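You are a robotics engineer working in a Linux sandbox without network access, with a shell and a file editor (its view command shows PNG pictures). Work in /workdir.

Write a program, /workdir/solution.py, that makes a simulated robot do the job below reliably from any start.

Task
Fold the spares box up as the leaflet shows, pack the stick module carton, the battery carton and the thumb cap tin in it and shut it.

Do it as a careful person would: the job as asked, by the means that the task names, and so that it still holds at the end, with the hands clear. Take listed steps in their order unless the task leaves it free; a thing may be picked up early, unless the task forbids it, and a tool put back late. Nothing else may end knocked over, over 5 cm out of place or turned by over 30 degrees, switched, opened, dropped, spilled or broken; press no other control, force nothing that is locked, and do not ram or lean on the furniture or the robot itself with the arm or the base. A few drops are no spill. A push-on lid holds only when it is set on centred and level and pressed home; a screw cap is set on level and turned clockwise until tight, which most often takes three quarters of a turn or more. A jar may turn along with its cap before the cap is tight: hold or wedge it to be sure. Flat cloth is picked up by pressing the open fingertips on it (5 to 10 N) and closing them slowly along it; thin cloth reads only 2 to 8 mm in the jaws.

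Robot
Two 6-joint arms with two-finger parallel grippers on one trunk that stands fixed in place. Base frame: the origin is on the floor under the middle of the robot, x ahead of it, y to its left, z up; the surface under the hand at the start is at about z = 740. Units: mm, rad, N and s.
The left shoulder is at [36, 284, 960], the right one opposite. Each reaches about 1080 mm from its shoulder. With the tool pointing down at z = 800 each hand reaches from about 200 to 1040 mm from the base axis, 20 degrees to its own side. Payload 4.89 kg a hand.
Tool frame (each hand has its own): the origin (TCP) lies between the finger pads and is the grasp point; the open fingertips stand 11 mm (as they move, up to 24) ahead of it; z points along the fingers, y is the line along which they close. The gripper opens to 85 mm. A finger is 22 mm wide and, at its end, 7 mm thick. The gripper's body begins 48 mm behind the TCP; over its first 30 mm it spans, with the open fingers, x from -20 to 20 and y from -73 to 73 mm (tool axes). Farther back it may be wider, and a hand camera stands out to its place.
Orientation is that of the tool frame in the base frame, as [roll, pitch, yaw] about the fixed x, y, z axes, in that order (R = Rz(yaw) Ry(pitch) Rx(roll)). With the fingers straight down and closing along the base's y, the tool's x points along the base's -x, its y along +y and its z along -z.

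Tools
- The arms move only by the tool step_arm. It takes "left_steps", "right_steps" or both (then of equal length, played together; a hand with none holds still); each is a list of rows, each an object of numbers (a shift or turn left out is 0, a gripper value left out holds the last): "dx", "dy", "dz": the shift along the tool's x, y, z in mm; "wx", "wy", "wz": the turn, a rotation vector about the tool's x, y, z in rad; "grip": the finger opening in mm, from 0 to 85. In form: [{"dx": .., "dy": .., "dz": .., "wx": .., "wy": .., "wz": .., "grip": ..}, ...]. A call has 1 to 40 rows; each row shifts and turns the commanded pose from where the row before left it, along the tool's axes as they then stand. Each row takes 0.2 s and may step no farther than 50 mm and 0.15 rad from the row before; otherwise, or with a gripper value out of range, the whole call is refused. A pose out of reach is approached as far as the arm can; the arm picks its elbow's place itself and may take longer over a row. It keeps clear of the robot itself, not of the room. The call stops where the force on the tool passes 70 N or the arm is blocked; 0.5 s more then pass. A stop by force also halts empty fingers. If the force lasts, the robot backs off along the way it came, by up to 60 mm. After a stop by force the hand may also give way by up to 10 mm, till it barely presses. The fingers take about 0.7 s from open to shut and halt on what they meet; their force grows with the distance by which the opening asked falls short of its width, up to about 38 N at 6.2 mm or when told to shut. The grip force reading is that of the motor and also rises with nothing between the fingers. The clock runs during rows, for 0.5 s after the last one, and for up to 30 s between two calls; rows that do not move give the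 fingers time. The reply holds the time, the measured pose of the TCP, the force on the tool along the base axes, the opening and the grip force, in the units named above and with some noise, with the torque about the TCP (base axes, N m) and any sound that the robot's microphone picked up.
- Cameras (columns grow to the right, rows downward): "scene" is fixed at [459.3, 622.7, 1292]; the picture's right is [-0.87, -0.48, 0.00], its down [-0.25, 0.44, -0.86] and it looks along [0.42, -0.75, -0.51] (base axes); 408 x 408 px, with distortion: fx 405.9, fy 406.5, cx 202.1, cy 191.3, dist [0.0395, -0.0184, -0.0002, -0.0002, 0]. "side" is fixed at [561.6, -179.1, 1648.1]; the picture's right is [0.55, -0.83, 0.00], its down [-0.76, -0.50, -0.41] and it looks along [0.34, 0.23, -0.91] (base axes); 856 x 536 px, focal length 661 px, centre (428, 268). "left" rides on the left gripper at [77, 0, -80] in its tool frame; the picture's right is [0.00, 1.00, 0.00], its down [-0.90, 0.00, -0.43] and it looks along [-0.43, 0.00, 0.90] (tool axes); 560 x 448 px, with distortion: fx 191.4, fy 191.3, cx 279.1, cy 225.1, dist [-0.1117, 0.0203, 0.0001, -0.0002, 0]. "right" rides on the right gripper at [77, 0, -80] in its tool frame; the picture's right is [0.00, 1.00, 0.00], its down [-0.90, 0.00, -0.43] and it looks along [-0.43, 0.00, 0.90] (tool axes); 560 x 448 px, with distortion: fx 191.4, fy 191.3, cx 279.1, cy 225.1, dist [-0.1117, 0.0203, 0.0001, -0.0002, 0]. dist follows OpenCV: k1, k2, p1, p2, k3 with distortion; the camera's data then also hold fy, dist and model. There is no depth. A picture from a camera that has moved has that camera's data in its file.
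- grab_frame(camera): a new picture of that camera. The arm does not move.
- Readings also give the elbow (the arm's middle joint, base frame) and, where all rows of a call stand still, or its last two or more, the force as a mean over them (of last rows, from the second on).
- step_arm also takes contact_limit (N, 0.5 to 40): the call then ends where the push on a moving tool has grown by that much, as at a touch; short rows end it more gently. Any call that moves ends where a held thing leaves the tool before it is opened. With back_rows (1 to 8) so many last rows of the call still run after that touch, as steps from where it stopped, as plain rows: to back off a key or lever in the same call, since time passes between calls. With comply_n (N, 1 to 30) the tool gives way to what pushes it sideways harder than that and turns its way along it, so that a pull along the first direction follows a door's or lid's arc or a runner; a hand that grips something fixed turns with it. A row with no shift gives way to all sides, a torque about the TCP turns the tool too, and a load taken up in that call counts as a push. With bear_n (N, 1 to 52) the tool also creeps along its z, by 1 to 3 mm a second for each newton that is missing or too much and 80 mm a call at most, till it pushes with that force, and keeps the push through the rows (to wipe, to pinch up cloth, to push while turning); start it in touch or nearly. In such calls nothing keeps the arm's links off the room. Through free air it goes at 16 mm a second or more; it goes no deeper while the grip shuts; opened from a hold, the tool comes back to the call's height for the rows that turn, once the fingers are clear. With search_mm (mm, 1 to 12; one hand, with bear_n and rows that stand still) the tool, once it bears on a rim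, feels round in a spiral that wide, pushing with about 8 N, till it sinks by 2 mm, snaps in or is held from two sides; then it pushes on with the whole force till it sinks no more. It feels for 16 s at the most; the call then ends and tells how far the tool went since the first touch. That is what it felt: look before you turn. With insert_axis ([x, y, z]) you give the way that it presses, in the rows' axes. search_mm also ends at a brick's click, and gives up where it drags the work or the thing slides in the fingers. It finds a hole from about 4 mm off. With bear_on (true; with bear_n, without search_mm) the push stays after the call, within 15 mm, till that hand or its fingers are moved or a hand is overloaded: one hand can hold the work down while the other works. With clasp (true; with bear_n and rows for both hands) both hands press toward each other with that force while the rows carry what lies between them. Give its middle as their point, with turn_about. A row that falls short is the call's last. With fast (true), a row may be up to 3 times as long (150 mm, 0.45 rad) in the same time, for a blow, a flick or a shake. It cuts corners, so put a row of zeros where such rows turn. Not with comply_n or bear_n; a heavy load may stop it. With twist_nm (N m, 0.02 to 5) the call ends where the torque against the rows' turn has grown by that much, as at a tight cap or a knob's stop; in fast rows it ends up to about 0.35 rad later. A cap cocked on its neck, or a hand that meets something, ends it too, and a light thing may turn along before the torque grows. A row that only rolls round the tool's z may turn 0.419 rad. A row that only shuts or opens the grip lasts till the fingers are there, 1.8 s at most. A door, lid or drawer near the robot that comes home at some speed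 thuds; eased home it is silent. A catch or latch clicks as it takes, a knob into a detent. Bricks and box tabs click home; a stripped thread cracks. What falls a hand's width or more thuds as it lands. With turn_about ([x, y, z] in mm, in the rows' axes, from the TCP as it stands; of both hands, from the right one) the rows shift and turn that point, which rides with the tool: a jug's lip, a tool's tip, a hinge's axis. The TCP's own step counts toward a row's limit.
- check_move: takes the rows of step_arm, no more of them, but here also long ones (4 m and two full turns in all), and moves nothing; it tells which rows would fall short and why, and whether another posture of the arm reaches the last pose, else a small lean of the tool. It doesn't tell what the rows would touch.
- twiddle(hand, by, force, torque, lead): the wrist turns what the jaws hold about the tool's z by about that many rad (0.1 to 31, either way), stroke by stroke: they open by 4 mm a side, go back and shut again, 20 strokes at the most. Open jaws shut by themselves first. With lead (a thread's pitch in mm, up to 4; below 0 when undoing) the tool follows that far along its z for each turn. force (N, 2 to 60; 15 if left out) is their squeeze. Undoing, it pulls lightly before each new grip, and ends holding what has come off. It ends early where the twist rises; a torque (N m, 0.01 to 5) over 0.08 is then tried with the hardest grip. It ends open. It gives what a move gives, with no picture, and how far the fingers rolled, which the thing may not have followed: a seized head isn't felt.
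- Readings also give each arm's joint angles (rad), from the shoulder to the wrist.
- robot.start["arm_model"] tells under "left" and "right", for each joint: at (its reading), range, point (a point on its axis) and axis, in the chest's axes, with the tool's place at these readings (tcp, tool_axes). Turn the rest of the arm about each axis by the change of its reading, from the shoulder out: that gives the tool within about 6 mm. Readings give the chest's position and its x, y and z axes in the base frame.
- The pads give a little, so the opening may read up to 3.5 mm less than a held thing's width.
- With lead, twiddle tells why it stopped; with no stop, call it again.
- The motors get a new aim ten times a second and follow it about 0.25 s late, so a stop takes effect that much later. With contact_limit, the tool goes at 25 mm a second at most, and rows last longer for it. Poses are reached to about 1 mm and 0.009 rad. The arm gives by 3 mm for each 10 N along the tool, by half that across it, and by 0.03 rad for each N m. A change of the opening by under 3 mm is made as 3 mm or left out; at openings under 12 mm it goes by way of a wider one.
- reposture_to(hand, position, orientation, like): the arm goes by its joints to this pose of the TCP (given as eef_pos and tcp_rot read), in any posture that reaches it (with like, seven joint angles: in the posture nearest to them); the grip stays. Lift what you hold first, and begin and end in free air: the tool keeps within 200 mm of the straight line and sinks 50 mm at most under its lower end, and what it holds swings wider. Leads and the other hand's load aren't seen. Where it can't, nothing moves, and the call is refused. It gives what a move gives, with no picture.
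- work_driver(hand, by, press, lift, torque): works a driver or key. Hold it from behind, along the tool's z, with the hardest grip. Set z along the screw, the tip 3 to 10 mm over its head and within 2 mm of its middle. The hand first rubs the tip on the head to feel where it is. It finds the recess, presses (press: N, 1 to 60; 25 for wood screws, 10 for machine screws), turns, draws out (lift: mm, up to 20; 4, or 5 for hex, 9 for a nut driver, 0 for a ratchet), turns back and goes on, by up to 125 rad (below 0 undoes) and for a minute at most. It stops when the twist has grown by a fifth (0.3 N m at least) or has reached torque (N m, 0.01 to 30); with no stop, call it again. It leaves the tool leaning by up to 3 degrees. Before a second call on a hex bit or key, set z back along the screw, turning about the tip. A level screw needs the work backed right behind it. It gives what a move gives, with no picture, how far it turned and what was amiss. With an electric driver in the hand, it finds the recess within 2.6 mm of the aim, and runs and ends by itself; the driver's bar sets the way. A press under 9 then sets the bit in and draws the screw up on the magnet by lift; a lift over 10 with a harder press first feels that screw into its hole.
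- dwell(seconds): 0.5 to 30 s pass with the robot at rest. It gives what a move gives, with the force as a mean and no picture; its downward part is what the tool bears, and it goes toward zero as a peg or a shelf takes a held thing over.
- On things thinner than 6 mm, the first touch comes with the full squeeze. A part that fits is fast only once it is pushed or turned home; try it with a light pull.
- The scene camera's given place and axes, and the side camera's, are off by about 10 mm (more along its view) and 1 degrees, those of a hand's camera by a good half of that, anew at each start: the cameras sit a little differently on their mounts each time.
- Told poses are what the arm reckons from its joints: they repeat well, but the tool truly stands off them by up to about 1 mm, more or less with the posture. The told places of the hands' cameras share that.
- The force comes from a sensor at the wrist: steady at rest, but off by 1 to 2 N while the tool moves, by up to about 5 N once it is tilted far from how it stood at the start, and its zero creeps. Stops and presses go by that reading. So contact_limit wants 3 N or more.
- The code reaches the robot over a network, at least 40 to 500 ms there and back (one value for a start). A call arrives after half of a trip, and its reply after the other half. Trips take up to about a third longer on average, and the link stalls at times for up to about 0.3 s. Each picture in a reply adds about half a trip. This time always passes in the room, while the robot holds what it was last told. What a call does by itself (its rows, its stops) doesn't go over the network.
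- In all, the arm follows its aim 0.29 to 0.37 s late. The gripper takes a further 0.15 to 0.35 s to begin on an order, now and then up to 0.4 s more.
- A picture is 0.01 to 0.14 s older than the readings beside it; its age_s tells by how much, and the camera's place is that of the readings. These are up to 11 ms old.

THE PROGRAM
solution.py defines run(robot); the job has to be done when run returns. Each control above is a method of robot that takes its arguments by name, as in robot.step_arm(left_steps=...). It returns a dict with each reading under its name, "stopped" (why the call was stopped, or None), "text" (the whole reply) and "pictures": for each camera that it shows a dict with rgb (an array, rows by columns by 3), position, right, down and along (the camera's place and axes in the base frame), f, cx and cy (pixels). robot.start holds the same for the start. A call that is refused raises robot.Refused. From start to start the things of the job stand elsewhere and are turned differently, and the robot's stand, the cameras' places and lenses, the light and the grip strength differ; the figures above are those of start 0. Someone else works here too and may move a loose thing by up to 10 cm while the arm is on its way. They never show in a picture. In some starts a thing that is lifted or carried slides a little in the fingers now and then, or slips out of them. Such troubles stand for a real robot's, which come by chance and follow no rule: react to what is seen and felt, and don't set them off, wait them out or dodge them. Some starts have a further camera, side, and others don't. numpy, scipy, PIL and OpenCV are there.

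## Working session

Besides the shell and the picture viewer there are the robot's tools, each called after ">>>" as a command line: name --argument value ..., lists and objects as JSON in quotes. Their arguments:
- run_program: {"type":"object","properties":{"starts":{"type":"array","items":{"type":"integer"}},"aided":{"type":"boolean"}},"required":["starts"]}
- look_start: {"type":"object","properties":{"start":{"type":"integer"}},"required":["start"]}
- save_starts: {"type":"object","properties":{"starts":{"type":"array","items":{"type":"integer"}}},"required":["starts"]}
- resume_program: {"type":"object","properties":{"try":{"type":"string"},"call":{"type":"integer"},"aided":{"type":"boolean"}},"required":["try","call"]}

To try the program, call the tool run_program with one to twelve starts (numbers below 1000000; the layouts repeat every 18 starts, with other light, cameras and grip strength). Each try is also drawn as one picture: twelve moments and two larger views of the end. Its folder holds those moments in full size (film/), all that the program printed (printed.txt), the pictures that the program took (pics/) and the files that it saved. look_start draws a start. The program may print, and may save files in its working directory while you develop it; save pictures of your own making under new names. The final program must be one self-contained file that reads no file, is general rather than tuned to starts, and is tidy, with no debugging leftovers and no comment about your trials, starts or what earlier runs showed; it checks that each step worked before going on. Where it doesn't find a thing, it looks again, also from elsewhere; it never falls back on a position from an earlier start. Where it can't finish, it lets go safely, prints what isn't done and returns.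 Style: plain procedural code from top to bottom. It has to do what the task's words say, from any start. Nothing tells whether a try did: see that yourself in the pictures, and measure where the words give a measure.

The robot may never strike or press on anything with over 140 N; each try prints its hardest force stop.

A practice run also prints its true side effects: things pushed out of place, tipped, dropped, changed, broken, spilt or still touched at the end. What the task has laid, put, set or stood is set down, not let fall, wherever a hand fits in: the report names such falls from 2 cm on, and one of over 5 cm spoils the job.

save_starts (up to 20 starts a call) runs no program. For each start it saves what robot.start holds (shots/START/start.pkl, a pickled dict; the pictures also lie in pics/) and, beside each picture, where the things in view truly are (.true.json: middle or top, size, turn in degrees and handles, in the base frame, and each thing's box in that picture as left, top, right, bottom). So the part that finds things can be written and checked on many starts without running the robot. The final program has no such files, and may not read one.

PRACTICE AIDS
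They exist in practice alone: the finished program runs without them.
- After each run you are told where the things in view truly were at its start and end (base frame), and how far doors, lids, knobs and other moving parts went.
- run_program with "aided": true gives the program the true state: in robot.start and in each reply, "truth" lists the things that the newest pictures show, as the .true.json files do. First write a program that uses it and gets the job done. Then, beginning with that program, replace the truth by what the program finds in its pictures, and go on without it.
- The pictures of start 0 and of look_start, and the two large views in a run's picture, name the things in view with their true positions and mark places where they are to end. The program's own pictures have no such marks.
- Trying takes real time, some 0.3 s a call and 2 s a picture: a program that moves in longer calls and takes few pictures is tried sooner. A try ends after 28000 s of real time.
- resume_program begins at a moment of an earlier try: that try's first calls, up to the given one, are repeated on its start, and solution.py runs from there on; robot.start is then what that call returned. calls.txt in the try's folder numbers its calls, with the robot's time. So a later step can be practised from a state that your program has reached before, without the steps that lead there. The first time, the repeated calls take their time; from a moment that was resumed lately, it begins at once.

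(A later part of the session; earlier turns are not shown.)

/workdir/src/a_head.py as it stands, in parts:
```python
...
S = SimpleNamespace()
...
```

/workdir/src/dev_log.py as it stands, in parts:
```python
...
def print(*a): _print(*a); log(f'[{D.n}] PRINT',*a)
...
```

>>> run_program --starts '[300,301,302,303,304,305]' --aided true

```text
start 300: the program ran to its end; ended at 1114 s after 499 calls; force stops 0; side effects: none; picture: runs/076_start300/film.png
truly, at the start (base frame, mm): spares box middle [761.0, -21.0, 741.0], turned -69.0 degrees; stick module carton middle [781.0, 205.0, 750.0], turned -108.0 degrees; spares box inside top [762.0, -20.0, 743.0], turned -69.0 degrees; battery carton middle [962.0, 204.0, 749.0], turned -66.0 degrees; thumb cap tin middle [889.0, -180.0, 750.0], turned -58.0 degrees; blue lead middle [808.0, 414.0, 742.0]; spares box left side middle [722.0, 80.0, 741.0], turned to 0.0 degrees (shut 90.0, open 0.0); spares box inner wall middle [637.0, -68.0, 741.0], turned to 0.0 degrees (shut 90.0, open 0.0); spares box left front ear middle [642.0, 50.0, 741.0], turned to -0.0 degrees (shut 90.0, open 0.0); spares box wall top middle [659.0, -59.0, 741.0], turned to -0.0 degrees (shut 90.0, open 0.0); spares box left back ear middle [799.0, 109.0, 741.0], turned to 0.0 degrees (shut 90.0, open 0.0); spares box front wall middle [683.0, -51.0, 741.0], turned to -0.0 degrees (shut 90.0, open 0.0); spares box right front ear middle [719.0, -152.0, 741.0], turned to -0.0 degrees (shut 90.0, open 0.0); blue video plug middle [917.0, 369.0, 746.0], turned -90.0 degrees; spares box left lid wing middle [879.0, 129.0, 741.0], turned to 0.0 degrees (shut 90.0, open 0.0); spares box right side middle [799.0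, -122.0, 741.0], turned to 0.0 degrees (shut 90.0, open 0.0)
truly, at the end (base frame, mm): spares box middle [712.0, 15.0, 741.0], turned 0.0 degrees; stick module carton middle [664.0, 21.0, 753.0], turned -92.0 degrees; spares box inside top [712.0, 16.0, 743.0], turned 0.0 degrees; battery carton middle [709.0, 22.0, 752.0], turned -91.0 degrees; thumb cap tin middle [759.0, 20.0, 753.0], turned 33.0 degrees; spares box wall top middle [712.0, -44.0, 784.0], turned to 92.9 degrees (shut 90.0, open 0.0); spares box front wall middle [712.0, -47.0, 763.0], turned to 89.3 degrees (shut 90.0, open 0.0); spares box inner wall middle [712.0, -40.0, 763.0], turned to 86.2 degrees (shut 90.0, open 0.0); spares box lid flap middle [712.0, -36.0, 766.0], turned to 86.1 degrees (shut 90.0, open 0.0); spares box left front ear middle [652.0, -44.0, 763.0], turned to 89.5 degrees (shut 90.0, open 0.0); spares box right front ear middle [771.0, -44.0, 763.0], turned to 89.5 degrees (shut 90.0, open 0.0); spares box back wall middle [712.0, 77.0, 763.0], turned to 87.1 degrees (shut 90.0, open 0.0); spares box right back ear middle [774.0, 73.0, 763.0], turned to 89.3 degrees (shut 90.0, open 0.0); spares box left back ear middle [650.0, 73.0, 763.0], turned to 89.3 degrees (shut 90.0, open 0.0); spares box lid middle [712.0, 22.0, 784.0], turned to 93.4 degrees (shut 90.0, open 0.0); spares box right lid wing middle [794.0, 19.0, 768.0], turned to 91.6 degrees (shut 90.0, open 0.0)
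truly, parts that move: spares box left side turns from 90 (shut) to 0 (open) degrees: 0 at the start, -0.1 to 146.1 on the way, 89.9 at the end; spares box inner wall turns from 90 (shut) to 0 (open) degrees: 0 at the start, 0 to 112.2 on the way, 86.2 at the end; spares box left front ear turns from 90 (shut) to 0 (open) degrees: -0 at the start, -27.9 to 155.1 on the way, 89.5 at the end; spares box wall top turns from 90 (shut) to 0 (open) degrees: -0 at the start, -0 to 94.6 on the way, 92.9 at the end; spares box left back ear turns from 90 (shut) to 0 (open) degrees: 0 at the start, -27.9 to 153.3 on the way, 89.3 at the end; spares box front wall turns from 90 (shut) to 0 (open) degrees: -0 at the start, -1.8 to 90.8 on the way, 89.3 at the end; spares box right front ear turns from 90 (shut) to 0 (open) degrees: -0 at the start, -26.5 to 154 on the way, 89.5 at the end; spares box left lid wing turns from 90 (shut) to 0 (open) degrees: 0 at the start, 0 to 157.1 on the way, 90 at the end
Trouble with the step 'fold the back wall': injected slip
Trouble with the step 'fold the back wall': injected slip
The box is folded, packed and shut.

start 301: the program ran to its end; ended at 1171 s after 475 calls; force stops 0; side effects: none; picture: runs/076_start301/film.png
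truly, at the start (base frame, mm): spares box middle [777.0, 62.0, 741.0], turned -118.0 degrees; stick module carton middle [864.0, 220.0, 750.0], turned -101.0 degrees; spares box inside top [778.0, 61.0, 743.0], turned -118.0 degrees; battery carton middle [950.0, 176.0, 749.0], turned -82.0 degrees; thumb cap tin middle [829.0, -181.0, 750.0], turned -114.0 degrees; blue lead middle [808.0, 414.0, 742.0]; spares box left front ear middle [752.0, 198.0, 741.0], turned to -0.0 degrees (shut 90.0, open 0.0); spares box right front ear middle [651.0, 7.0, 741.0], turned to -0.0 degrees (shut 90.0, open 0.0); blue video plug middle [917.0, 369.0, 746.0], turned -90.0 degrees; blue video plug middle [917.0, 461.0, 746.0], turned -90.0 degrees; spares box right side middle [726.0, -33.0, 741.0], turned to 0.0 degrees (shut 90.0, open 0.0); red barrel plug middle [917.0, 522.0, 746.0], turned -90.0 degrees; spares box inner wall middle [660.0, 125.0, 741.0], turned to 0.0 degrees (shut 90.0, open 0.0); spares box wall top middle [681.0, 113.0, 741.0], turned to -0.0 degrees (shut 90.0, open 0.0); spares box left side middle [828.0, 158.0, 741.0], turned to 0.0 degrees (shut 90.0, open 0.0); spares box front wall middle [703.0, 101.0, 741.0], turned to -0.0 degrees (shut 90.0, open 0.0)
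truly, at the end (base frame, mm): spares box middle [713.0, 14.0, 741.0], turned 0.0 degrees; stick module carton middle [665.0, 22.0, 753.0], turned -90.0 degrees; spares box inside top [713.0, 15.0, 743.0], turned 0.0 degrees; battery carton middle [710.0, 23.0, 752.0], turned -90.0 degrees; thumb cap tin middle [761.0, 21.0, 753.0], turned -28.0 degrees; spares box wall top middle [713.0, -45.0, 784.0], turned to 93.9 degrees (shut 90.0, open 0.0); spares box front wall middle [713.0, -48.0, 763.0], turned to 89.3 degrees (shut 90.0, open 0.0); spares box lid flap middle [713.0, -37.0, 767.0], turned to 86.4 degrees (shut 90.0, open 0.0); spares box inner wall middle [713.0, -41.0, 763.0], turned to 85.1 degrees (shut 90.0, open 0.0); spares box right front ear middle [773.0, -44.0, 763.0], turned to 89.5 degrees (shut 90.0, open 0.0); spares box left front ear middle [654.0, -45.0, 763.0], turned to 89.5 degrees (shut 90.0, open 0.0); spares box back wall middle [713.0, 76.0, 763.0], turned to 87.0 degrees (shut 90.0, open 0.0); spares box left back ear middle [651.0, 72.0, 763.0], turned to 89.3 degrees (shut 90.0, open 0.0); spares box right back ear middle [775.0, 72.0, 763.0], turned to 89.3 degrees (shut 90.0, open 0.0); spares box lid middle [713.0, 21.0, 784.0], turned to 93.0 degrees (shut 90.0, open 0.0); spares box right lid wing middle [795.0, 19.0, 769.0], turned to 92.0 degrees (shut 90.0, open 0.0)
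truly, parts that move: spares box left front ear turns from 90 (shut) to 0 (open) degrees: -0 at the start, -27.9 to 154.5 on the way, 89.5 at the end; spares box right front ear turns from 90 (shut) to 0 (open) degrees: -0 at the start, -25.9 to 154.7 on the way, 89.5 at the end; spares box right side turns from 90 (shut) to 0 (open) degrees: 0 at the start, -0.1 to 145.4 on the way, 90.2 at the end; spares box inner wall turns from 90 (shut) to 0 (open) degrees: 0 at the start, 0 to 109.2 on the way, 85.1 at the end; spares box wall top turns from 90 (shut) to 0 (open) degrees: -0 at the start, -0 to 97.7 on the way, 93.9 at the end; spares box left side turns from 90 (shut) to 0 (open) degrees: 0 at the start, 0 to 146.5 on the way, 89.9 at the end; spares box front wall turns from 90 (shut) to 0 (open) degrees: -0 at the start, -1.8 to 91.3 on the way, 89.3 at the end; spares box right back ear turns from 90 (shut) to 0 (open) degrees: 0 at the start, -25.8 to 153.6 on the way, 89.3 at the end
Trouble with the step 'fold up the sides': the box is not to be seen as it was expected
Trouble with the step 'fold the back wall': injected slip
Trouble with the step 'set the box on its floor': injected slip
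The box is folded, packed and shut.

start 302: the program ran to its end; ended at 1303 s after 543 calls; force stops 0; side effects: none; picture: runs/076_start302/film.png
truly, at the start (base frame, mm): spares box middle [744.0, 28.0, 741.0], turned -109.0 degrees; stick module carton middle [880.0, 191.0, 750.0], turned -109.0 degrees; spares box inside top [745.0, 28.0, 743.0], turned -109.0 degrees; battery carton middle [1019.0, 151.0, 749.0], turned -121.0 degrees; thumb cap tin middle [1021.0, -101.0, 750.0], turned -91.0 degrees; blue lead middle [808.0, 414.0, 742.0]; spares box left front ear middle [698.0, 158.0, 741.0], turned to -0.0 degrees (shut 90.0, open 0.0); spares box right front ear middle [628.0, -46.0, 741.0], turned to -0.0 degrees (shut 90.0, open 0.0); spares box right side middle [708.0, -74.0, 741.0], turned to 0.0 degrees (shut 90.0, open 0.0); spares box left side middle [779.0, 131.0, 741.0], turned to 0.0 degrees (shut 90.0, open 0.0); spares box inner wall middle [618.0, 72.0, 741.0], turned to -0.0 degrees (shut 90.0, open 0.0); spares box wall top middle [641.0, 64.0, 741.0], turned to -0.0 degrees (shut 90.0, open 0.0); blue video plug middle [917.0, 369.0, 746.0], turned -90.0 degrees; spares box front wall middle [665.0, 56.0, 741.0], turned to -0.0 degrees (shut 90.0, open 0.0); blue video plug middle [917.0, 461.0, 746.0], turned -90.0 degrees; spares box right back ear middle [786.0, -101.0, 741.0], turned to 0.0 degrees (shut 90.0, open 0.0)
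truly, at the end (base frame, mm): spares box middle [711.0, 12.0, 741.0], turned -1.0 degrees; stick module carton middle [663.0, 17.0, 753.0], turned -92.0 degrees; spares box inside top [712.0, 13.0, 743.0], turned -1.0 degrees; battery carton middle [711.0, 18.0, 752.0], turned -91.0 degrees; thumb cap tin middle [758.0, 17.0, 753.0], turned -1.0 degrees; spares box wall top middle [710.0, -47.0, 784.0], turned to 93.0 degrees (shut 90.0, open 0.0); spares box front wall middle [710.0, -50.0, 763.0], turned to 89.3 degrees (shut 90.0, open 0.0); spares box lid flap middle [711.0, -39.0, 768.0], turned to 86.6 degrees (shut 90.0, open 0.0); spares box inner wall middle [710.0, -43.0, 763.0], turned to 86.1 degrees (shut 90.0, open 0.0); spares box right front ear middle [770.0, -48.0, 763.0], turned to 89.6 degrees (shut 90.0, open 0.0); spares box left front ear middle [651.0, -46.0, 763.0], turned to 89.6 degrees (shut 90.0, open 0.0); spares box back wall middle [713.0, 74.0, 763.0], turned to 87.0 degrees (shut 90.0, open 0.0); spares box left back ear middle [651.0, 71.0, 762.0], turned to 89.4 degrees (shut 90.0, open 0.0); spares box right back ear middle [775.0, 69.0, 763.0], turned to 89.4 degrees (shut 90.0, open 0.0); spares box lid middle [712.0, 19.0, 785.0], turned to 92.7 degrees (shut 90.0, open 0.0); spares box right lid wing middle [793.0, 15.0, 769.0], turned to 92.1 degrees (shut 90.0, open 0.0)
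truly, parts that move: spares box left front ear turns from 90 (shut) to 0 (open) degrees: -0 at the start, -27.7 to 153.3 on the way, 89.6 at the end; spares box right front ear turns from 90 (shut) to 0 (open) degrees: -0 at the start, -25.2 to 155.1 on the way, 89.6 at the end; spares box right side turns from 90 (shut) to 0 (open) degrees: 0 at the start, 0 to 145.2 on the way, 90.3 at the end; spares box left side turns from 90 (shut) to 0 (open) degrees: 0 at the start, 0 to 146 on the way, 91 at the end; spares box inner wall turns from 90 (shut) to 0 (open) degrees: -0 at the start, -0 to 112.8 on the way, 86.1 at the end; spares box wall top turns from 90 (shut) to 0 (open) degrees: -0 at the start, -0 to 95.6 on the way, 93 at the end; spares box front wall turns from 90 (shut) to 0 (open) degrees: -0 at the start, -1.8 to 90.8 on the way, 89.3 at the end; spares box right back ear turns from 90 (shut) to 0 (open) degrees: 0 at the start, -25.1 to 150.1 on the way, 89.4 at the end
Trouble with the step 'fold the back wall': injected slip
Trouble with the step 'fold the lid's wings and flap': injected rock
Trouble with the step 'set the box on its floor': injected slip
The box is folded, packed and shut.

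start 303: the program ran to its end; ended at 760 s after 304 calls; force stops 1, the hardest at 70 N; side effects: none; picture: runs/076_start303/film.png
truly, at the start (base frame, mm): spares box middle [757.0, 30.0, 741.0], turned -75.0 degrees; stick module carton middle [772.0, 221.0, 750.0], turned -65.0 degrees; spares box inside top [758.0, 30.0, 743.0], turned -75.0 degrees; battery carton middle [1007.0, 192.0, 749.0], turned -71.0 degrees; thumb cap tin middle [916.0, -128.0, 750.0], turned -71.0 degrees; spares box left front ear middle [646.0, 111.0, 741.0], turned to -0.0 degrees (shut 90.0, open 0.0); spares box right front ear middle [703.0, -97.0, 741.0], turned to -0.0 degrees (shut 90.0, open 0.0); spares box left side middle [728.0, 134.0, 741.0], turned to 0.0 degrees (shut 90.0, open 0.0); spares box left back ear middle [808.0, 156.0, 741.0], turned to 0.0 degrees (shut 90.0, open 0.0); spares box inner wall middle [629.0, -5.0, 741.0], turned to -0.0 degrees (shut 90.0, open 0.0); spares box right side middle [786.0, -74.0, 741.0], turned to 0.0 degrees (shut 90.0, open 0.0); spares box wall top middle [653.0, 1.0, 741.0], turned to -0.0 degrees (shut 90.0, open 0.0); blue lead middle [808.0, 414.0, 742.0]; spares box front wall middle [676.0, 8.0, 741.0], turned to -0.0 degrees (shut 90.0, open 0.0); spares box left lid wing middle [889.0, 168.0, 741.0], turned to 0.0 degrees (shut 90.0, open 0.0); spares box right back ear middle [865.0, -52.0, 741.0], turned to 0.0 degrees (shut 90.0, open 0.0)
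truly, at the end (base frame, mm): spares box middle [647.0, 23.0, 778.0], turned -90.0 degrees; stick module carton middle [772.0, 221.0, 750.0], turned -65.0 degrees; spares box inside top [650.0, 23.0, 779.0], turned -90.0 degrees; battery carton middle [858.0, 218.0, 749.0], turned -72.0 degrees; thumb cap tin middle [844.0, -162.0, 750.0], turned -71.0 degrees; spares box wall top middle [626.0, 23.0, 848.0], turned to 94.1 degrees (shut 90.0, open 0.0); spares box right front ear middle [613.0, -35.0, 830.0], turned to 89.6 degrees (shut 90.0, open 0.0); spares box right side middle [660.0, -63.0, 796.0], turned to 91.3 degrees (shut 90.0, open 0.0); spares box inner wall middle [616.0, 23.0, 828.0], turned to 84.9 degrees (shut 90.0, open 0.0); spares box front wall middle [611.0, 23.0, 833.0], turned to 89.3 degrees (shut 90.0, open 0.0); spares box right back ear middle [706.0, -39.0, 760.0], turned to 89.0 degrees (shut 90.0, open 0.0); spares box left front ear middle [614.0, 83.0, 831.0], turned to 89.5 degrees (shut 90.0, open 0.0); spares box back wall middle [718.0, 23.0, 741.0], turned to 36.9 degrees (shut 90.0, open 0.0); spares box left side middle [661.0, 110.0, 796.0], turned to 89.6 degrees (shut 90.0, open 0.0); spares box left back ear middle [708.0, 85.0, 760.0], turned to 87.6 degrees (shut 90.0, open 0.0); spares box lid middle [796.0, 22.0, 742.0], turned to -0.0 degrees (shut 90.0, open 0.0)
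truly, parts that move: spares box left front ear turns from 90 (shut) to 0 (open) degrees: -0 at the start, -25.7 to 153.3 on the way, 89.5 at the end; spares box right front ear turns from 90 (shut) to 0 (open) degrees: -0 at the start, -24.2 to 153.3 on the way, 89.6 at the end; spares box left side turns from 90 (shut) to 0 (open) degrees: 0 at the start, 0 to 145.3 on the way, 89.6 at the end; spares box left back ear turns from 90 (shut) to 0 (open) degrees: 0 at the start, -25.7 to 149.9 on the way, 87.6 at the end; spares box inner wall turns from 90 (shut) to 0 (open) degrees: -0 at the start, -0 to 109 on the way, 84.9 at the end; spares box right side turns from 90 (shut) to 0 (open) degrees: 0 at the start, 0 to 144.8 on the way, 91.3 at the end; spares box wall top turns from 90 (shut) to 0 (open) degrees: -0 at the start, -0 to 98.1 on the way, 94.1 at the end; spares box front wall turns from 90 (shut) to 0 (open) degrees: -0 at the start, -1.8 to 91.3 on the way, 89.3 at the end
Trouble with the step 'fold the back wall': injected slip
Trouble with the step 'fold the back wall': the box has been moved
Trouble with the step 'fold the back wall': the box has been moved
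Trouble with the step 'fold the back wall': a hand was stopped: stopped in row 3 (left hand): the force on the tool passed its limit at 70 N (the readings are from after the stop) (hand on the other arm); the commanded pose is now the measured one
Not done: fold the back wall, fold the lid's wings and flap, set the box on its floor, pack the cartons and the tin, shut the lid

start 304: the program ran to its end; ended at 1154 s after 509 calls; force stops 0; side effects: none; picture: runs/076_start304/film.png
truly, at the start (base frame, mm): spares box middle [734.0, 189.0, 741.0], turned -108.0 degrees; stick module carton middle [883.0, 330.0, 750.0], turned -106.0 degrees; spares box inside top [736.0, 189.0, 743.0], turned -108.0 degrees; battery carton middle [1022.0, 226.0, 749.0], turned -92.0 degrees; thumb cap tin middle [951.0, -4.0, 750.0], turned -83.0 degrees; spares box inner wall middle [608.0, 230.0, 741.0], turned to -0.0 degrees (shut 90.0, open 0.0); spares box wall top middle [631.0, 222.0, 741.0], turned to -0.0 degrees (shut 90.0, open 0.0); spares box left front ear middle [686.0, 318.0, 741.0], turned to -0.0 degrees (shut 90.0, open 0.0); spares box front wall middle [655.0, 215.0, 741.0], turned to -0.0 degrees (shut 90.0, open 0.0); spares box right front ear middle [620.0, 113.0, 741.0], turned to -0.0 degrees (shut 90.0, open 0.0); spares box left side middle [767.0, 292.0, 741.0], turned to 0.0 degrees (shut 90.0, open 0.0); spares box right side middle [701.0, 86.0, 741.0], turned to 0.0 degrees (shut 90.0, open 0.0); spares box right back ear middle [779.0, 61.0, 741.0], turned to 0.0 degrees (shut 90.0, open 0.0); blue lead middle [808.0, 514.0, 742.0]; spares box left back ear middle [846.0, 266.0, 741.0], turned to 0.0 degrees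 (shut 90.0, open 0.0); spares box back wall middle [813.0, 163.0, 741.0], turned to -0.0 degrees (shut 90.0, open 0.0)
truly, at the end (base frame, mm): spares box middle [713.0, 109.0, 741.0], turned 0.0 degrees; stick module carton middle [666.0, 117.0, 753.0], turned -90.0 degrees; spares box inside top [713.0, 111.0, 743.0], turned 0.0 degrees; battery carton middle [711.0, 117.0, 752.0], turned -90.0 degrees; thumb cap tin middle [759.0, 116.0, 753.0], turned 6.0 degrees; spares box wall top middle [713.0, 51.0, 784.0], turned to 92.1 degrees (shut 90.0, open 0.0); spares box front wall middle [713.0, 47.0, 763.0], turned to 89.3 degrees (shut 90.0, open 0.0); spares box inner wall middle [713.0, 55.0, 763.0], turned to 86.9 degrees (shut 90.0, open 0.0); spares box lid flap middle [713.0, 59.0, 766.0], turned to 86.0 degrees (shut 90.0, open 0.0); spares box right front ear middle [772.0, 51.0, 763.0], turned to 89.5 degrees (shut 90.0, open 0.0); spares box left front ear middle [653.0, 51.0, 763.0], turned to 89.5 degrees (shut 90.0, open 0.0); spares box back wall middle [713.0, 172.0, 763.0], turned to 87.1 degrees (shut 90.0, open 0.0); spares box right back ear middle [775.0, 168.0, 763.0], turned to 89.3 degrees (shut 90.0, open 0.0); spares box left back ear middle [650.0, 168.0, 763.0], turned to 89.3 degrees (shut 90.0, open 0.0); spares box lid middle [713.0, 116.0, 784.0], turned to 93.4 degrees (shut 90.0, open 0.0); spares box right lid wing middle [795.0, 114.0, 768.0], turned to 90.2 degrees (shut 90.0, open 0.0)
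truly, parts that move: spares box inner wall turns from 90 (shut) to 0 (open) degrees: -0 at the start, -0 to 116.4 on the way, 86.9 at the end; spares box wall top turns from 90 (shut) to 0 (open) degrees: -0 at the start, -0 to 95.3 on the way, 92.1 at the end; spares box left front ear turns from 90 (shut) to 0 (open) degrees: -0 at the start, -27.9 to 153.7 on the way, 89.5 at the end; spares box front wall turns from 90 (shut) to 0 (open) degrees: -0 at the start, -1.8 to 90.8 on the way, 89.3 at the end; spares box right front ear turns from 90 (shut) to 0 (open) degrees: -0 at the start, -26.7 to 154.4 on the way, 89.5 at the end; spares box left side turns from 90 (shut) to 0 (open) degrees: 0 at the start, 0 to 146.6 on the way, 89.9 at the end; spares box right side turns from 90 (shut) to 0 (open) degrees: 0 at the start, -0.1 to 145.7 on the way, 89.7 at the end; spares box right back ear turns from 90 (shut) to 0 (open) degrees: 0 at the start, -26.6 to 151.2 on the way, 89.3 at the end
Trouble with the step 'fold the back wall': injected slip
Trouble with the step 'fold the back wall': injected slip
The box is folded, packed and shut.

start 305: the program ran to its end; ended at 1207 s after 522 calls; force stops 0; side effects: none; picture: runs/076_start305/film.png
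truly, at the start (base frame, mm): spares box middle [747.0, 30.0, 741.0], turned -79.0 degrees; stick module carton middle [919.0, 222.0, 750.0], turned -109.0 degrees; spares box inside top [749.0, 30.0, 743.0], turned -79.0 degrees; battery carton middle [1002.0, 224.0, 749.0], turned -93.0 degrees; thumb cap tin middle [815.0, -136.0, 750.0], turned -74.0 degrees; spares box right front ear middle [685.0, -93.0, 741.0], turned to -0.0 degrees (shut 90.0, open 0.0); spares box right side middle [768.0, -76.0, 741.0], turned to 0.0 degrees (shut 90.0, open 0.0); blue lead middle [808.0, 414.0, 742.0]; spares box inner wall middle [617.0, 3.0, 741.0], turned to -0.0 degrees (shut 90.0, open 0.0); spares box wall top middle [641.0, 8.0, 741.0], turned to -0.0 degrees (shut 90.0, open 0.0); spares box front wall middle [665.0, 13.0, 741.0], turned to -0.0 degrees (shut 90.0, open 0.0); spares box right back ear middle [849.0, -60.0, 741.0], turned to 0.0 degrees (shut 90.0, open 0.0); spares box left front ear middle [642.0, 118.0, 741.0], turned to -0.0 degrees (shut 90.0, open 0.0); spares box left side middle [725.0, 136.0, 741.0], turned to 0.0 degrees (shut 90.0, open 0.0); blue video plug middle [917.0, 369.0, 746.0], turned -90.0 degrees; spares box left back ear middle [806.0, 152.0, 741.0], turned to 0.0 degrees (shut 90.0, open 0.0)
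truly, at the end (base frame, mm): spares box middle [713.0, 11.0, 741.0], turned 0.0 degrees; stick module carton middle [662.0, 20.0, 753.0], turned -91.0 degrees; spares box inside top [713.0, 13.0, 743.0], turned 0.0 degrees; battery carton middle [711.0, 20.0, 752.0], turned -90.0 degrees; thumb cap tin middle [759.0, 17.0, 753.0], turned 15.0 degrees; spares box wall top middle [712.0, -47.0, 784.0], turned to 92.7 degrees (shut 90.0, open 0.0); spares box front wall middle [712.0, -51.0, 763.0], turned to 89.3 degrees (shut 90.0, open 0.0); spares box inner wall middle [712.0, -44.0, 763.0], turned to 86.4 degrees (shut 90.0, open 0.0); spares box lid flap middle [712.0, -39.0, 767.0], turned to 86.3 degrees (shut 90.0, open 0.0); spares box right front ear middle [772.0, -48.0, 763.0], turned to 89.5 degrees (shut 90.0, open 0.0); spares box left front ear middle [653.0, -47.0, 763.0], turned to 89.5 degrees (shut 90.0, open 0.0); spares box back wall middle [713.0, 74.0, 763.0], turned to 87.0 degrees (shut 90.0, open 0.0); spares box lid middle [713.0, 18.0, 784.0], turned to 93.1 degrees (shut 90.0, open 0.0); spares box left back ear middle [651.0, 70.0, 763.0], turned to 89.3 degrees (shut 90.0, open 0.0); spares box right back ear middle [775.0, 69.0, 763.0], turned to 89.3 degrees (shut 90.0, open 0.0); spares box left lid wing middle [632.0, 16.0, 769.0], turned to 93.1 degrees (shut 90.0, open 0.0)
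truly, parts that move: spares box right front ear turns from 90 (shut) to 0 (open) degrees: -0 at the start, -27.9 to 154.4 on the way, 89.5 at the end; spares box right side turns from 90 (shut) to 0 (open) degrees: 0 at the start, 0 to 146.3 on the way, 89.9 at the end; spares box inner wall turns from 90 (shut) to 0 (open) degrees: -0 at the start, -0 to 113.5 on the way, 86.4 at the end; spares box wall top turns from 90 (shut) to 0 (open) degrees: -0 at the start, -0 to 95 on the way, 92.7 at the end; spares box front wall turns from 90 (shut) to 0 (open) degrees: -0 at the start, -1.8 to 90.8 on the way, 89.3 at the end; spares box right back ear turns from 90 (shut) to 0 (open) degrees: 0 at the start, -27.9 to 151 on the way, 89.3 at the end; spares box left front ear turns from 90 (shut) to 0 (open) degrees: -0 at the start, -27.9 to 154.1 on the way, 89.5 at the end; spares box left side turns from 90 (shut) to 0 (open) degrees: 0 at the start, 0 to 146.6 on the way, 89.8 at the end
Trouble with the step 'fold the back wall': injected slip
Trouble with the step 'set the box on its floor': injected slip
The box is folded, packed and shut.
```

```bash
cd /workdir && ./R 076 170 16
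```

```text
--- 076_start300
PRINT plan 300 {'up': [30, 62]}
[245] PRINT Trouble with the step 'fold the back wall': injected slip
[267] descend stop None from F[ 0. -1.  0.] t=612 /0 Ls=90 Rs=91 Lfe=90 Rfe=90 Lbe=89 Rbe=86 Rw=1 |l [43,175,143] F[0,0,0] w0.0 |r [165,-51,32] F[1,-1,0] w0.0
[275] PRINT Trouble with the step 'fold the back wall': injected slip
[297] descend stop None from F[ 0. -1. -0.] t=676 /16 Ls=90 Rs=91 Lfe=90 Lbe=88 Rbe=86 wt=93 bw=18 Rw=1 |l [42,177,142] F[0,0,0] w0.0 |r [164,-50,33] F[1,0,0] w0.0
[499] PRINT The box is folded, packed and shut.
[495] == shut the lid True t=1103
--- 076_start301
[32] see-1 ok=False c=-0.09 2.3s   ERR [-3.6,-5.8,4.9]
[32] PRINT Trouble with the step 'fold up the sides': the box is not to be seen as it was expected
PRINT plan 301 {'up': [80], 'down': [35]}
[258] PRINT Trouble with the step 'fold the back wall': injected slip
[270] descend stop None from F[ 0. -1. -1.] t=689 /31 Ls=90 Rs=91 Rfe=90 Lbe=88 Rbe=89 wt=94 bw=31 Rw=1 |l [94,148,226] F[-1,0,1] w0.0 |r [165,-50,32] F[0,-1,-1] w0.0
[365] PRINT Trouble with the step 'set the box on its floor': injected slip
[475] PRINT The box is folded, packed and shut.
[471] == shut the lid True t=1159
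--- 076_start302
PRINT plan 302 {'up': [68], 'down': [15], 'rock': 1}
[264] PRINT Trouble with the step 'fold the back wall': injected slip
[286] descend stop None from F[ 1.  2. -0.] t=702 /19 Ls=90 Rs=92 Lfe=90 Lbe=88 Rbe=88 wt=94 bw=22 Lw=1 Rw=1 |l [43,175,141] F[-1,2,-1] w0.0 |r [165,-50,32] F[1,0,0] w0.0
[310] PRINT Trouble with the step 'fold the lid's wings and flap': injected rock
[440] PRINT Trouble with the step 'set the box on its floor': injected slip
[543] PRINT The box is folded, packed and shut.
[539] == shut the lid True t=1291
--- 076_start303
PRINT plan 303 {'up': [92], 'flap': 1}
[272] PRINT Trouble with the step 'fold the back wall': injected slip
[285] PRINT Trouble with the step 'fold the back wall': the box has been moved
[298] PRINT Trouble with the step 'fold the back wall': the box has been moved
   [299] ! hand gap -7.0
   [299] > stopped in row 3 (left hand): the force on the tool passed its limit at 70 N (the readings are from after the stop) (hand on the other arm); the commanded pose
[299] PRINT Trouble with the step 'fold the back wall': a hand was stopped: stopped in row 3 (left hand): the force on the tool passed its limit at 70 N (the readings are
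[299] == fold the back wall False t=750
   [300] ! hand gap -6.3
   [301] ! hand gap -9.9
[304] PRINT Not done: fold the back wall, fold the lid's wings and flap, set the box on its floor, pack the cartons and the tin, shut the lid
--- 076_start304
PRINT plan 304 {'up': [30, 62]}
[267] PRINT Trouble with the step 'fold the back wall': injected slip
[289] descend stop None from F[-0. -1. -1.] t=664 /4 Ls=90 Rs=90 Lfe=90 Lbe=87 Rbe=87 wt=93 bw=6 Rw=1 |l [40,175,144] F[0,-1,0] w0.0 |r [164,-50,32] F[0,0,-1] w0.0
[297] PRINT Trouble with the step 'fold the back wall': injected slip
[319] descend stop None from F[ 0. -0. -0.] t=729 /16 Ls=90 Rs=90 Lfe=90 Lbe=87 Rbe=87 wt=93 bw=18 Rw=1 |l [40,174,144] F[0,-1,0] w0.0 |r [165,-50,32] F[-1,-1,-1] w0.0
[509] PRINT The box is folded, packed and shut.
[505] == shut the lid True t=1142
--- 076_start305
PRINT plan 305 {'up': [80], 'down': [35]}
[293] PRINT Trouble with the step 'fold the back wall': injected slip
[315] descend stop None from F[-1. -0. -0.] t=734 /25 Ls=90 Rs=90 Lfe=90 Lbe=87 Rbe=88 wt=93 bw=26 Rw=1 |l [39,175,144] F[0,0,-1] w0.0 |r [165,-51,32] F[-2,0,0] w0.0
[412] PRINT Trouble with the step 'set the box on its floor': injected slip
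[522] PRINT The box is folded, packed and shut.
[518] == shut the lid True t=1195
```

```bash
cd /workdir && F='s/(Ls|Rs|[LR][fb]e|fw|wt|iw)=[0-9]+ //g; s/ t=[0-9]+ box=/ /; s/ w0.0//g'; sed -n '/PRINT plan/,$p' runs/076_start303/log.txt | sed -E "$F" | cut -c1-180; echo; sed -n '1,9p' runs/076_start301/log.txt | cut -c1-220; echo; for k in 300 301 302 305; do grep "injected slip" -A6 runs/076_start$k/log.txt | grep "see" | sed -E "$F" | cut -c1-140; echo; done
```

```text
PRINT plan 303 {'up': [92], 'flap': 1}
[271] tip_tray[1,92] [635.5,22.9,-0.3]/89 bw=89 |l [102,86,59] F[-4,-4,2] w2.8 |r [164,-52,28] F[2,-2,35]
[272] PRINT Trouble with the step 'fold the back wall': injected slip
   [275] > left hand out of reach, approached as far as the arm can: row 3 (row 3: joint 3 at its end (1 is at the shoulder); short by 10.0 mm and 0.0 rad)
[277] let_go[] [634.9,22.0,-0.2]/37 bw=37 |l [127,88,171] F[0,0,-2] w33.9 |r [162,-230,190] F[1,-1,1]
   [278] > left hand out of reach, approached as far as the arm can: row 1 (row 1: joint 3 at its end (1 is at the shoulder); short by 10.0 mm and 0.0 rad)
[280] see1 ok=True c=0.27 2.0s box=[634.9,24.2,-0.3] bw=0 lid=0 tilt=36.9/37 ERR [0.0,2.2,-0.1]
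[280] see-1 ok=True c=0.31 0.6s box=[633.6,18.8,0.1] bw=0 lid=0 tilt=36.9/37 ERR [-1.4,-3.2,0.4]
[285] see1 ok=True c=0.26 2.5s box=[634.9,24.5,0.0]  tilt=37.0/37
[285] PRINT Trouble with the step 'fold the back wall': the box has been moved
   [287] > left hand out of reach, approached as far as the arm can: row 5 (row 5: joint 3 at its end (1 is at the shoulder); short by 7.0 mm and 0.0 rad)
   [288] > left hand out of reach, approached as far as the arm can: row 1 (row 1: joint 3 at its end (1 is at the shoulder); short by 17.0 mm and 0.0 rad)
   [290] > right hand out of reach, approached as far as the arm can: row 7 (row 7: joint 6 at its end (1 is at the shoulder); short by 21.0 mm and 0.017 rad)
[290] let_go[] [634.9,23.5,-0.4]/37 bw=37 |l [104,12,159] F[0,0,-2] w47.9 |r [97,-151,195] F[1,0,1]
   [291] > left hand out of reach, approached as far as the arm can: row 1 (row 1: joint 3 at its end (1 is at the shoulder); short by 10.0 mm and 0.0 rad)
[293] see1 ok=True c=0.23 2.5s box=[634.0,25.0,-0.0] bw=-0 lid=-0 tilt=38.1/37
[293] see-1 ok=True c=0.40 0.5s box=[635.0,22.1,-0.0] bw=0 lid=0 tilt=34.4/37
   [294] > right hand out of reach, approached as far as the arm can: row 2 (row 2: joint 6 at its end (1 is at the shoulder); short by 11.0 mm and 0.105 rad)
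[298] see1 ok=True c=0.24 2.5s box=[634.9,23.5,-0.0]  tilt=36.6/37
[298] PRINT Trouble with the step 'fold the back wall': the box has been moved
   [299] ! hand gap -7.0
   [299] > stopped in row 3 (left hand): the force on the tool passed its limit at 70 N (the readings are from after the stop) (hand on the other arm); the commanded pose is now th
[299] PRINT Trouble with the step 'fold the back wall': a hand was stopped: stopped in row 3 (left hand): the force on the tool passed its limit at 70 N (the readings are from afte
[299] == fold the back wall False t=750
   [300] ! hand gap -6.3
   [301] ! hand gap -9.9
   [302] > left hand out of reach, approached as far as the arm can: row 2 (row 2: joint 3 at its end (1 is at the shoulder); short by 29.0 mm and 0.0 rad)
   [304] > right hand out of reach, approached as far as the arm can: row 3 (row 3: joint 6 at its end (1 is at the shoulder); short by 24.0 mm and 0.017 rad)
[304] let_go[] [634.9,23.5,-0.4]/37 bw=37 |l [96,-45,183] F[0,1,-1] w65.1 |r [108,-161,210] F[1,-1,1]
[304] PRINT Not done: fold the back wall, fold the lid's wings and flap, set the box on its floor, pack the cartons and the tin, shut the lid

[18] calib True table=740.0 box=[775.7  62.7 -26.7] err=[-1.1  0.7  1.5] c=[0.29, 0.31, 0.31, 0.23, 0.25, 0.23] m=[[0.5, -0.8, 15.2, 0.0, 0.4, -1.7], [1.7, 1.9, 2.4, 0.1, 0.6, -1.5]]
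[24] calib True table=739.7 box=[775.7  62.7 -26.7] err=[-1.   0.7  1.5] c=[0.29, 0.31, 0.31, 0.23, 0.25, 0.23] m=[[0.5, -0.9, 15.5, 0.0, 0.4, -1.7], [1.7, 1.8, 2.6, 0.1, 0.6, -1.5]]
[24] == find the blank True t=81 edges 599,295
[27] see-1 ok=True c=0.25 2.4s box=[775.8,63.2,-26.7] 
[32] see-1 ok=False c=-0.09 2.3s box=[636.0,25.0,0.0]  ERR [-3.6,-5.8,4.9]
[32] PRINT Trouble with the step 'fold up the sides': the box is not to be seen as it was expected
[36] let_go[] t=119 box=[639.6,30.8,-4.9]/0 Rfe=1 Lbe=1 Rbe=1 |l [55,230,210] F[0,-1,0] w0.0 |r [55,-230,210] F[0,1,0] w0.0
[39] see1 ok=True c=0.35 1.0s box=[641.7,29.9,-3.3] Ls=0 Rs=0 Lfe=-3 Rfe=0 Lbe=0 Rbe=0 ERR [2.1,-0.9,1.6]
[39] see-1 ok=True c=0.28 3.5s box=[636.2,28.8,-3.3] Ls=0 Rs=0 Lfe=0 Rfe=0 Lbe=3 Rbe=0 ERR [-3.4,-2.0,1.6]

[253] see1 ok=True c=0.37 0.5s box=[632.1,21.4,-1.3] bw=0 lid=0 ERR [-2.0,1.8,-0.8]
[253] see-1 ok=True c=0.45 0.5s box=[636.0,20.1,-1.2] bw=0 lid=0 ERR [1.9,0.4,-0.7]
[256] see-1 ok=True c=0.47 0.3s box=[634.9,19.2,-1.2] 
[283] see1 ok=True c=0.39 0.5s box=[631.8,22.0,-1.6] bw=19 lid=0 ERR [-1.7,1.7,-0.6]
[283] see-1 ok=True c=0.46 0.5s box=[635.5,20.6,-1.6] bw=19 lid=0 ERR [2.0,0.3,-0.6]
[286] see-1 ok=True c=0.47 0.3s box=[634.5,19.8,-1.6] 

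[266] see1 ok=True c=0.34 0.5s box=[636.7,21.9,1.4] bw=-0 lid=0 tilt=31.1/31 ERR [3.5,-0.9,1.5]
[266] see-1 ok=True c=0.29 0.6s box=[630.4,21.0,1.5] bw=0 lid=0 tilt=31.0/31 ERR [-2.8,-1.7,1.6]
[273] see1 ok=True c=0.32 0.5s box=[634.4,22.6,1.4]  tilt=31.6/31 !wt 107/94
[373] see1 ok=True c=0.37 0.6s box=[635.2,17.7,3.5] bw=-0 lid=-0 tilt=44.5/44 ERR [3.2,-1.1,1.2] !wt 107/94
[373] see-1 ok=True c=0.31 0.5s box=[629.2,16.8,3.6] bw=-0 lid=-0 tilt=44.1/44 ERR [-2.8,-2.0,1.4] !wt 107/94
[375] see1 ok=True c=0.35 0.5s box=[633.9,17.6,3.1]  tilt=45.2/44 ERR [1.8,-1.1,0.8] !wt 107/94

[272] see1 ok=True c=0.41 0.5s box=[632.5,20.8,-1.4] bw=22 lid=0 ERR [-2.8,1.5,-1.1]
[272] see-1 ok=True c=0.40 0.5s box=[636.8,20.0,-1.4] bw=22 lid=-0
[275] see-1 ok=True c=0.39 0.4s box=[635.5,18.9,-1.4] 
[448] see1 ok=True c=0.39 0.6s box=[628.3,24.7,-2.1] bw=43 lid=0 ERR [-3.3,1.5,-1.1] !Rfe 96/90
[448] see-1 ok=True c=0.36 0.6s box=[633.3,24.2,-2.0] bw=43 lid=-0 ERR [1.7,0.9,-0.9] !Lfe 81/90 !Rfe 96/90
[451] see-1 ok=True c=0.37 1.6s box=[633.5,25.9,-2.1] bw=42 lid=3 tk=40 ERR [1.9,2.6,-1.0] !Lfe 81/90 !Rfe 96/90 !Lw 86/92 !tk 40/48

[301] see1 ok=True c=0.38 0.5s box=[632.7,19.6,0.3] bw=27 lid=-0
[301] see-1 ok=True c=0.35 0.5s box=[632.3,20.1,-0.0] bw=27 lid=-0
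[304] see-1 ok=True c=0.26 2.5s box=[630.8,20.1,-0.2]  ERR [-1.6,0.0,-0.4] !fw 104/89
[420] see1 ok=True c=0.36 0.6s box=[630.8,18.9,0.5] bw=-0 lid=-0 tilt=44.8/44 !wt 102/93
[420] see-1 ok=True c=0.32 0.6s box=[629.8,19.6,0.4] bw=-0 lid=-0 tilt=45.3/44 !wt 104/93
[422] see1 ok=True c=0.36 0.5s box=[630.9,19.7,0.3]  tilt=45.1/44 !wt 104/93
```

```bash
cd /workdir
grep -l "out of reach" runs/0[5-7]*/log.txt | tr '\n' ' '; cat > solution.py <<'EOF'
def run(robot):
    def show(tag, r):
        print(tag, r["left_eef_pos"], r["t"], "stopped:", r["stopped"], [l for l in r["text"].split("\n") if not l.startswith(("t:", "left_", "right_", "chest", "left joints allow", "right joints allow"))], r["right_eef_pos"])
    show("out", robot.step_arm(left_steps=[{"dx": -40}] * 14 + [{"dx": 40}] * 4 + [{}] * 2, right_steps=[{"dz": -2}] * 20))
    show("zero", robot.step_arm(left_steps=[{}] * 3))
    show("back", robot.step_arm(left_steps=[{"dx": 40}] * 3 + [{}] * 3))
    show("out little", robot.step_arm(left_steps=[{"dx": -40}] * 3 + [{"dx": -1}] * 14 + [{"dx": 40}] * 2 + [{}] * 2))
    show("back", robot.step_arm(left_steps=[{"dx": 40}] * 3 + [{}] * 3))
EOF
```

```text
runs/051_start11/log.txt runs/051_start3/log.txt runs/076_start303/log.txt 
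```

>>> resume_program --try "076_start303" --call 1 --aided true

```text
start 303: the program ran to its end; ended at 14 s after 5 calls; force stops 0; side effects: none; picture: runs/077_start303/film.png
truly, at the start (base frame, mm): spares box middle [757.0, 30.0, 741.0], turned -75.0 degrees; stick module carton middle [772.0, 221.0, 750.0], turned -65.0 degrees; spares box inside top [758.0, 30.0, 743.0], turned -75.0 degrees; battery carton middle [1007.0, 192.0, 749.0], turned -71.0 degrees; thumb cap tin middle [916.0, -128.0, 750.0], turned -71.0 degrees; spares box left front ear middle [646.0, 111.0, 741.0], turned to -0.0 degrees (shut 90.0, open 0.0); spares box right front ear middle [703.0, -97.0, 741.0], turned to -0.0 degrees (shut 90.0, open 0.0); spares box left side middle [728.0, 134.0, 741.0], turned to 0.0 degrees (shut 90.0, open 0.0); spares box left back ear middle [808.0, 156.0, 741.0], turned to 0.0 degrees (shut 90.0, open 0.0); spares box inner wall middle [629.0, -5.0, 741.0], turned to -0.0 degrees (shut 90.0, open 0.0); spares box right side middle [786.0, -74.0, 741.0], turned to 0.0 degrees (shut 90.0, open 0.0); spares box wall top middle [653.0, 1.0, 741.0], turned to -0.0 degrees (shut 90.0, open 0.0); blue lead middle [808.0, 414.0, 742.0]; spares box front wall middle [676.0, 8.0, 741.0], turned to -0.0 degrees (shut 90.0, open 0.0); spares box left lid wing middle [889.0, 168.0, 741.0], turned to 0.0 degrees (shut 90.0, open 0.0); spares box right back ear middle [865.0, -52.0, 741.0], turned to 0.0 degrees (shut 90.0, open 0.0)
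truly, at the end (base frame, mm): spares box middle [757.0, 30.0, 741.0], turned -75.0 degrees; stick module carton middle [772.0, 221.0, 750.0], turned -65.0 degrees; spares box inside top [758.0, 30.0, 743.0], turned -75.0 degrees; battery carton middle [1007.0, 192.0, 749.0], turned -71.0 degrees; thumb cap tin middle [916.0, -128.0, 750.0], turned -71.0 degrees; spares box left back ear middle [808.0, 156.0, 741.0], turned to 0.0 degrees (shut 90.0, open 0.0); spares box left side middle [728.0, 134.0, 741.0], turned to 0.0 degrees (shut 90.0, open 0.0); spares box right front ear middle [703.0, -97.0, 741.0], turned to -0.0 degrees (shut 90.0, open 0.0); spares box left lid wing middle [889.0, 168.0, 741.0], turned to 0.0 degrees (shut 90.0, open 0.0); spares box right side middle [786.0, -74.0, 741.0], turned to 0.0 degrees (shut 90.0, open 0.0); spares box back wall middle [837.0, 52.0, 741.0], turned to -0.0 degrees (shut 90.0, open 0.0); spares box front wall middle [676.0, 8.0, 741.0], turned to -0.0 degrees (shut 90.0, open 0.0); spares box wall top middle [653.0, 1.0, 741.0], turned to -0.0 degrees (shut 90.0, open 0.0); spares box lid middle [912.0, 73.0, 741.0], turned to -0.0 degrees (shut 90.0, open 0.0); spares box inner wall middle [629.0, -5.0, 741.0], turned to -0.0 degrees (shut 90.0, open 0.0); spares box left front ear middle [646.0, 111.0, 741.0], turned to -0.0 degrees (shut 90.0, open 0.0)
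truly, parts that move: spares box left front ear turns from 90 (shut) to 0 (open) degrees: -0 at the start, -0 to -0 on the way, -0 at the end; spares box right front ear turns from 90 (shut) to 0 (open) degrees: -0 at the start, -0 to -0 on the way, -0 at the end; spares box left side turns from 90 (shut) to 0 (open) degrees: 0 at the start, 0 to 0 on the way, 0 at the end; spares box left back ear turns from 90 (shut) to 0 (open) degrees: 0 at the start, 0 to 0 on the way, 0 at the end; spares box inner wall turns from 90 (shut) to 0 (open) degrees: -0 at the start, -0 to -0 on the way, -0 at the end; spares box right side turns from 90 (shut) to 0 (open) degrees: 0 at the start, 0 to 0 on the way, 0 at the end; spares box wall top turns from 90 (shut) to 0 (open) degrees: -0 at the start, -0 to -0 on the way, -0 at the end; spares box front wall turns from 90 (shut) to 0 (open) degrees: -0 at the start, -0 to -0 on the way, -0 at the end
out [912.8, 171.0, 970.7] 4.8 stopped: None ['left hand out of reach, approached as far as the arm can: row 5 (row 5: joint 3 at its end (1 is at the shoulder); short by 7.0 mm and 0.0 rad)'] [720.0, -109.5, 980.4]
zero [912.5, 171.3, 970.2] 6.4 stopped: None [] [720.1, -109.4, 980.2]
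back [792.3, 170.4, 969.5] 8.8 stopped: None [] [720.0, -109.4, 980.2]
out little [914.6, 171.5, 968.9] 11.6 stopped: None ['left hand out of reach, approached as far as the arm can: row 8 (row 8: joint 3 at its end (1 is at the shoulder); short by 3.0 mm and 0.0 rad)'] [720.3, -109.6, 980.1]
back [794.6, 171.6, 968.2] 14.1 stopped: None [] [720.3, -109.7, 980.0]
```

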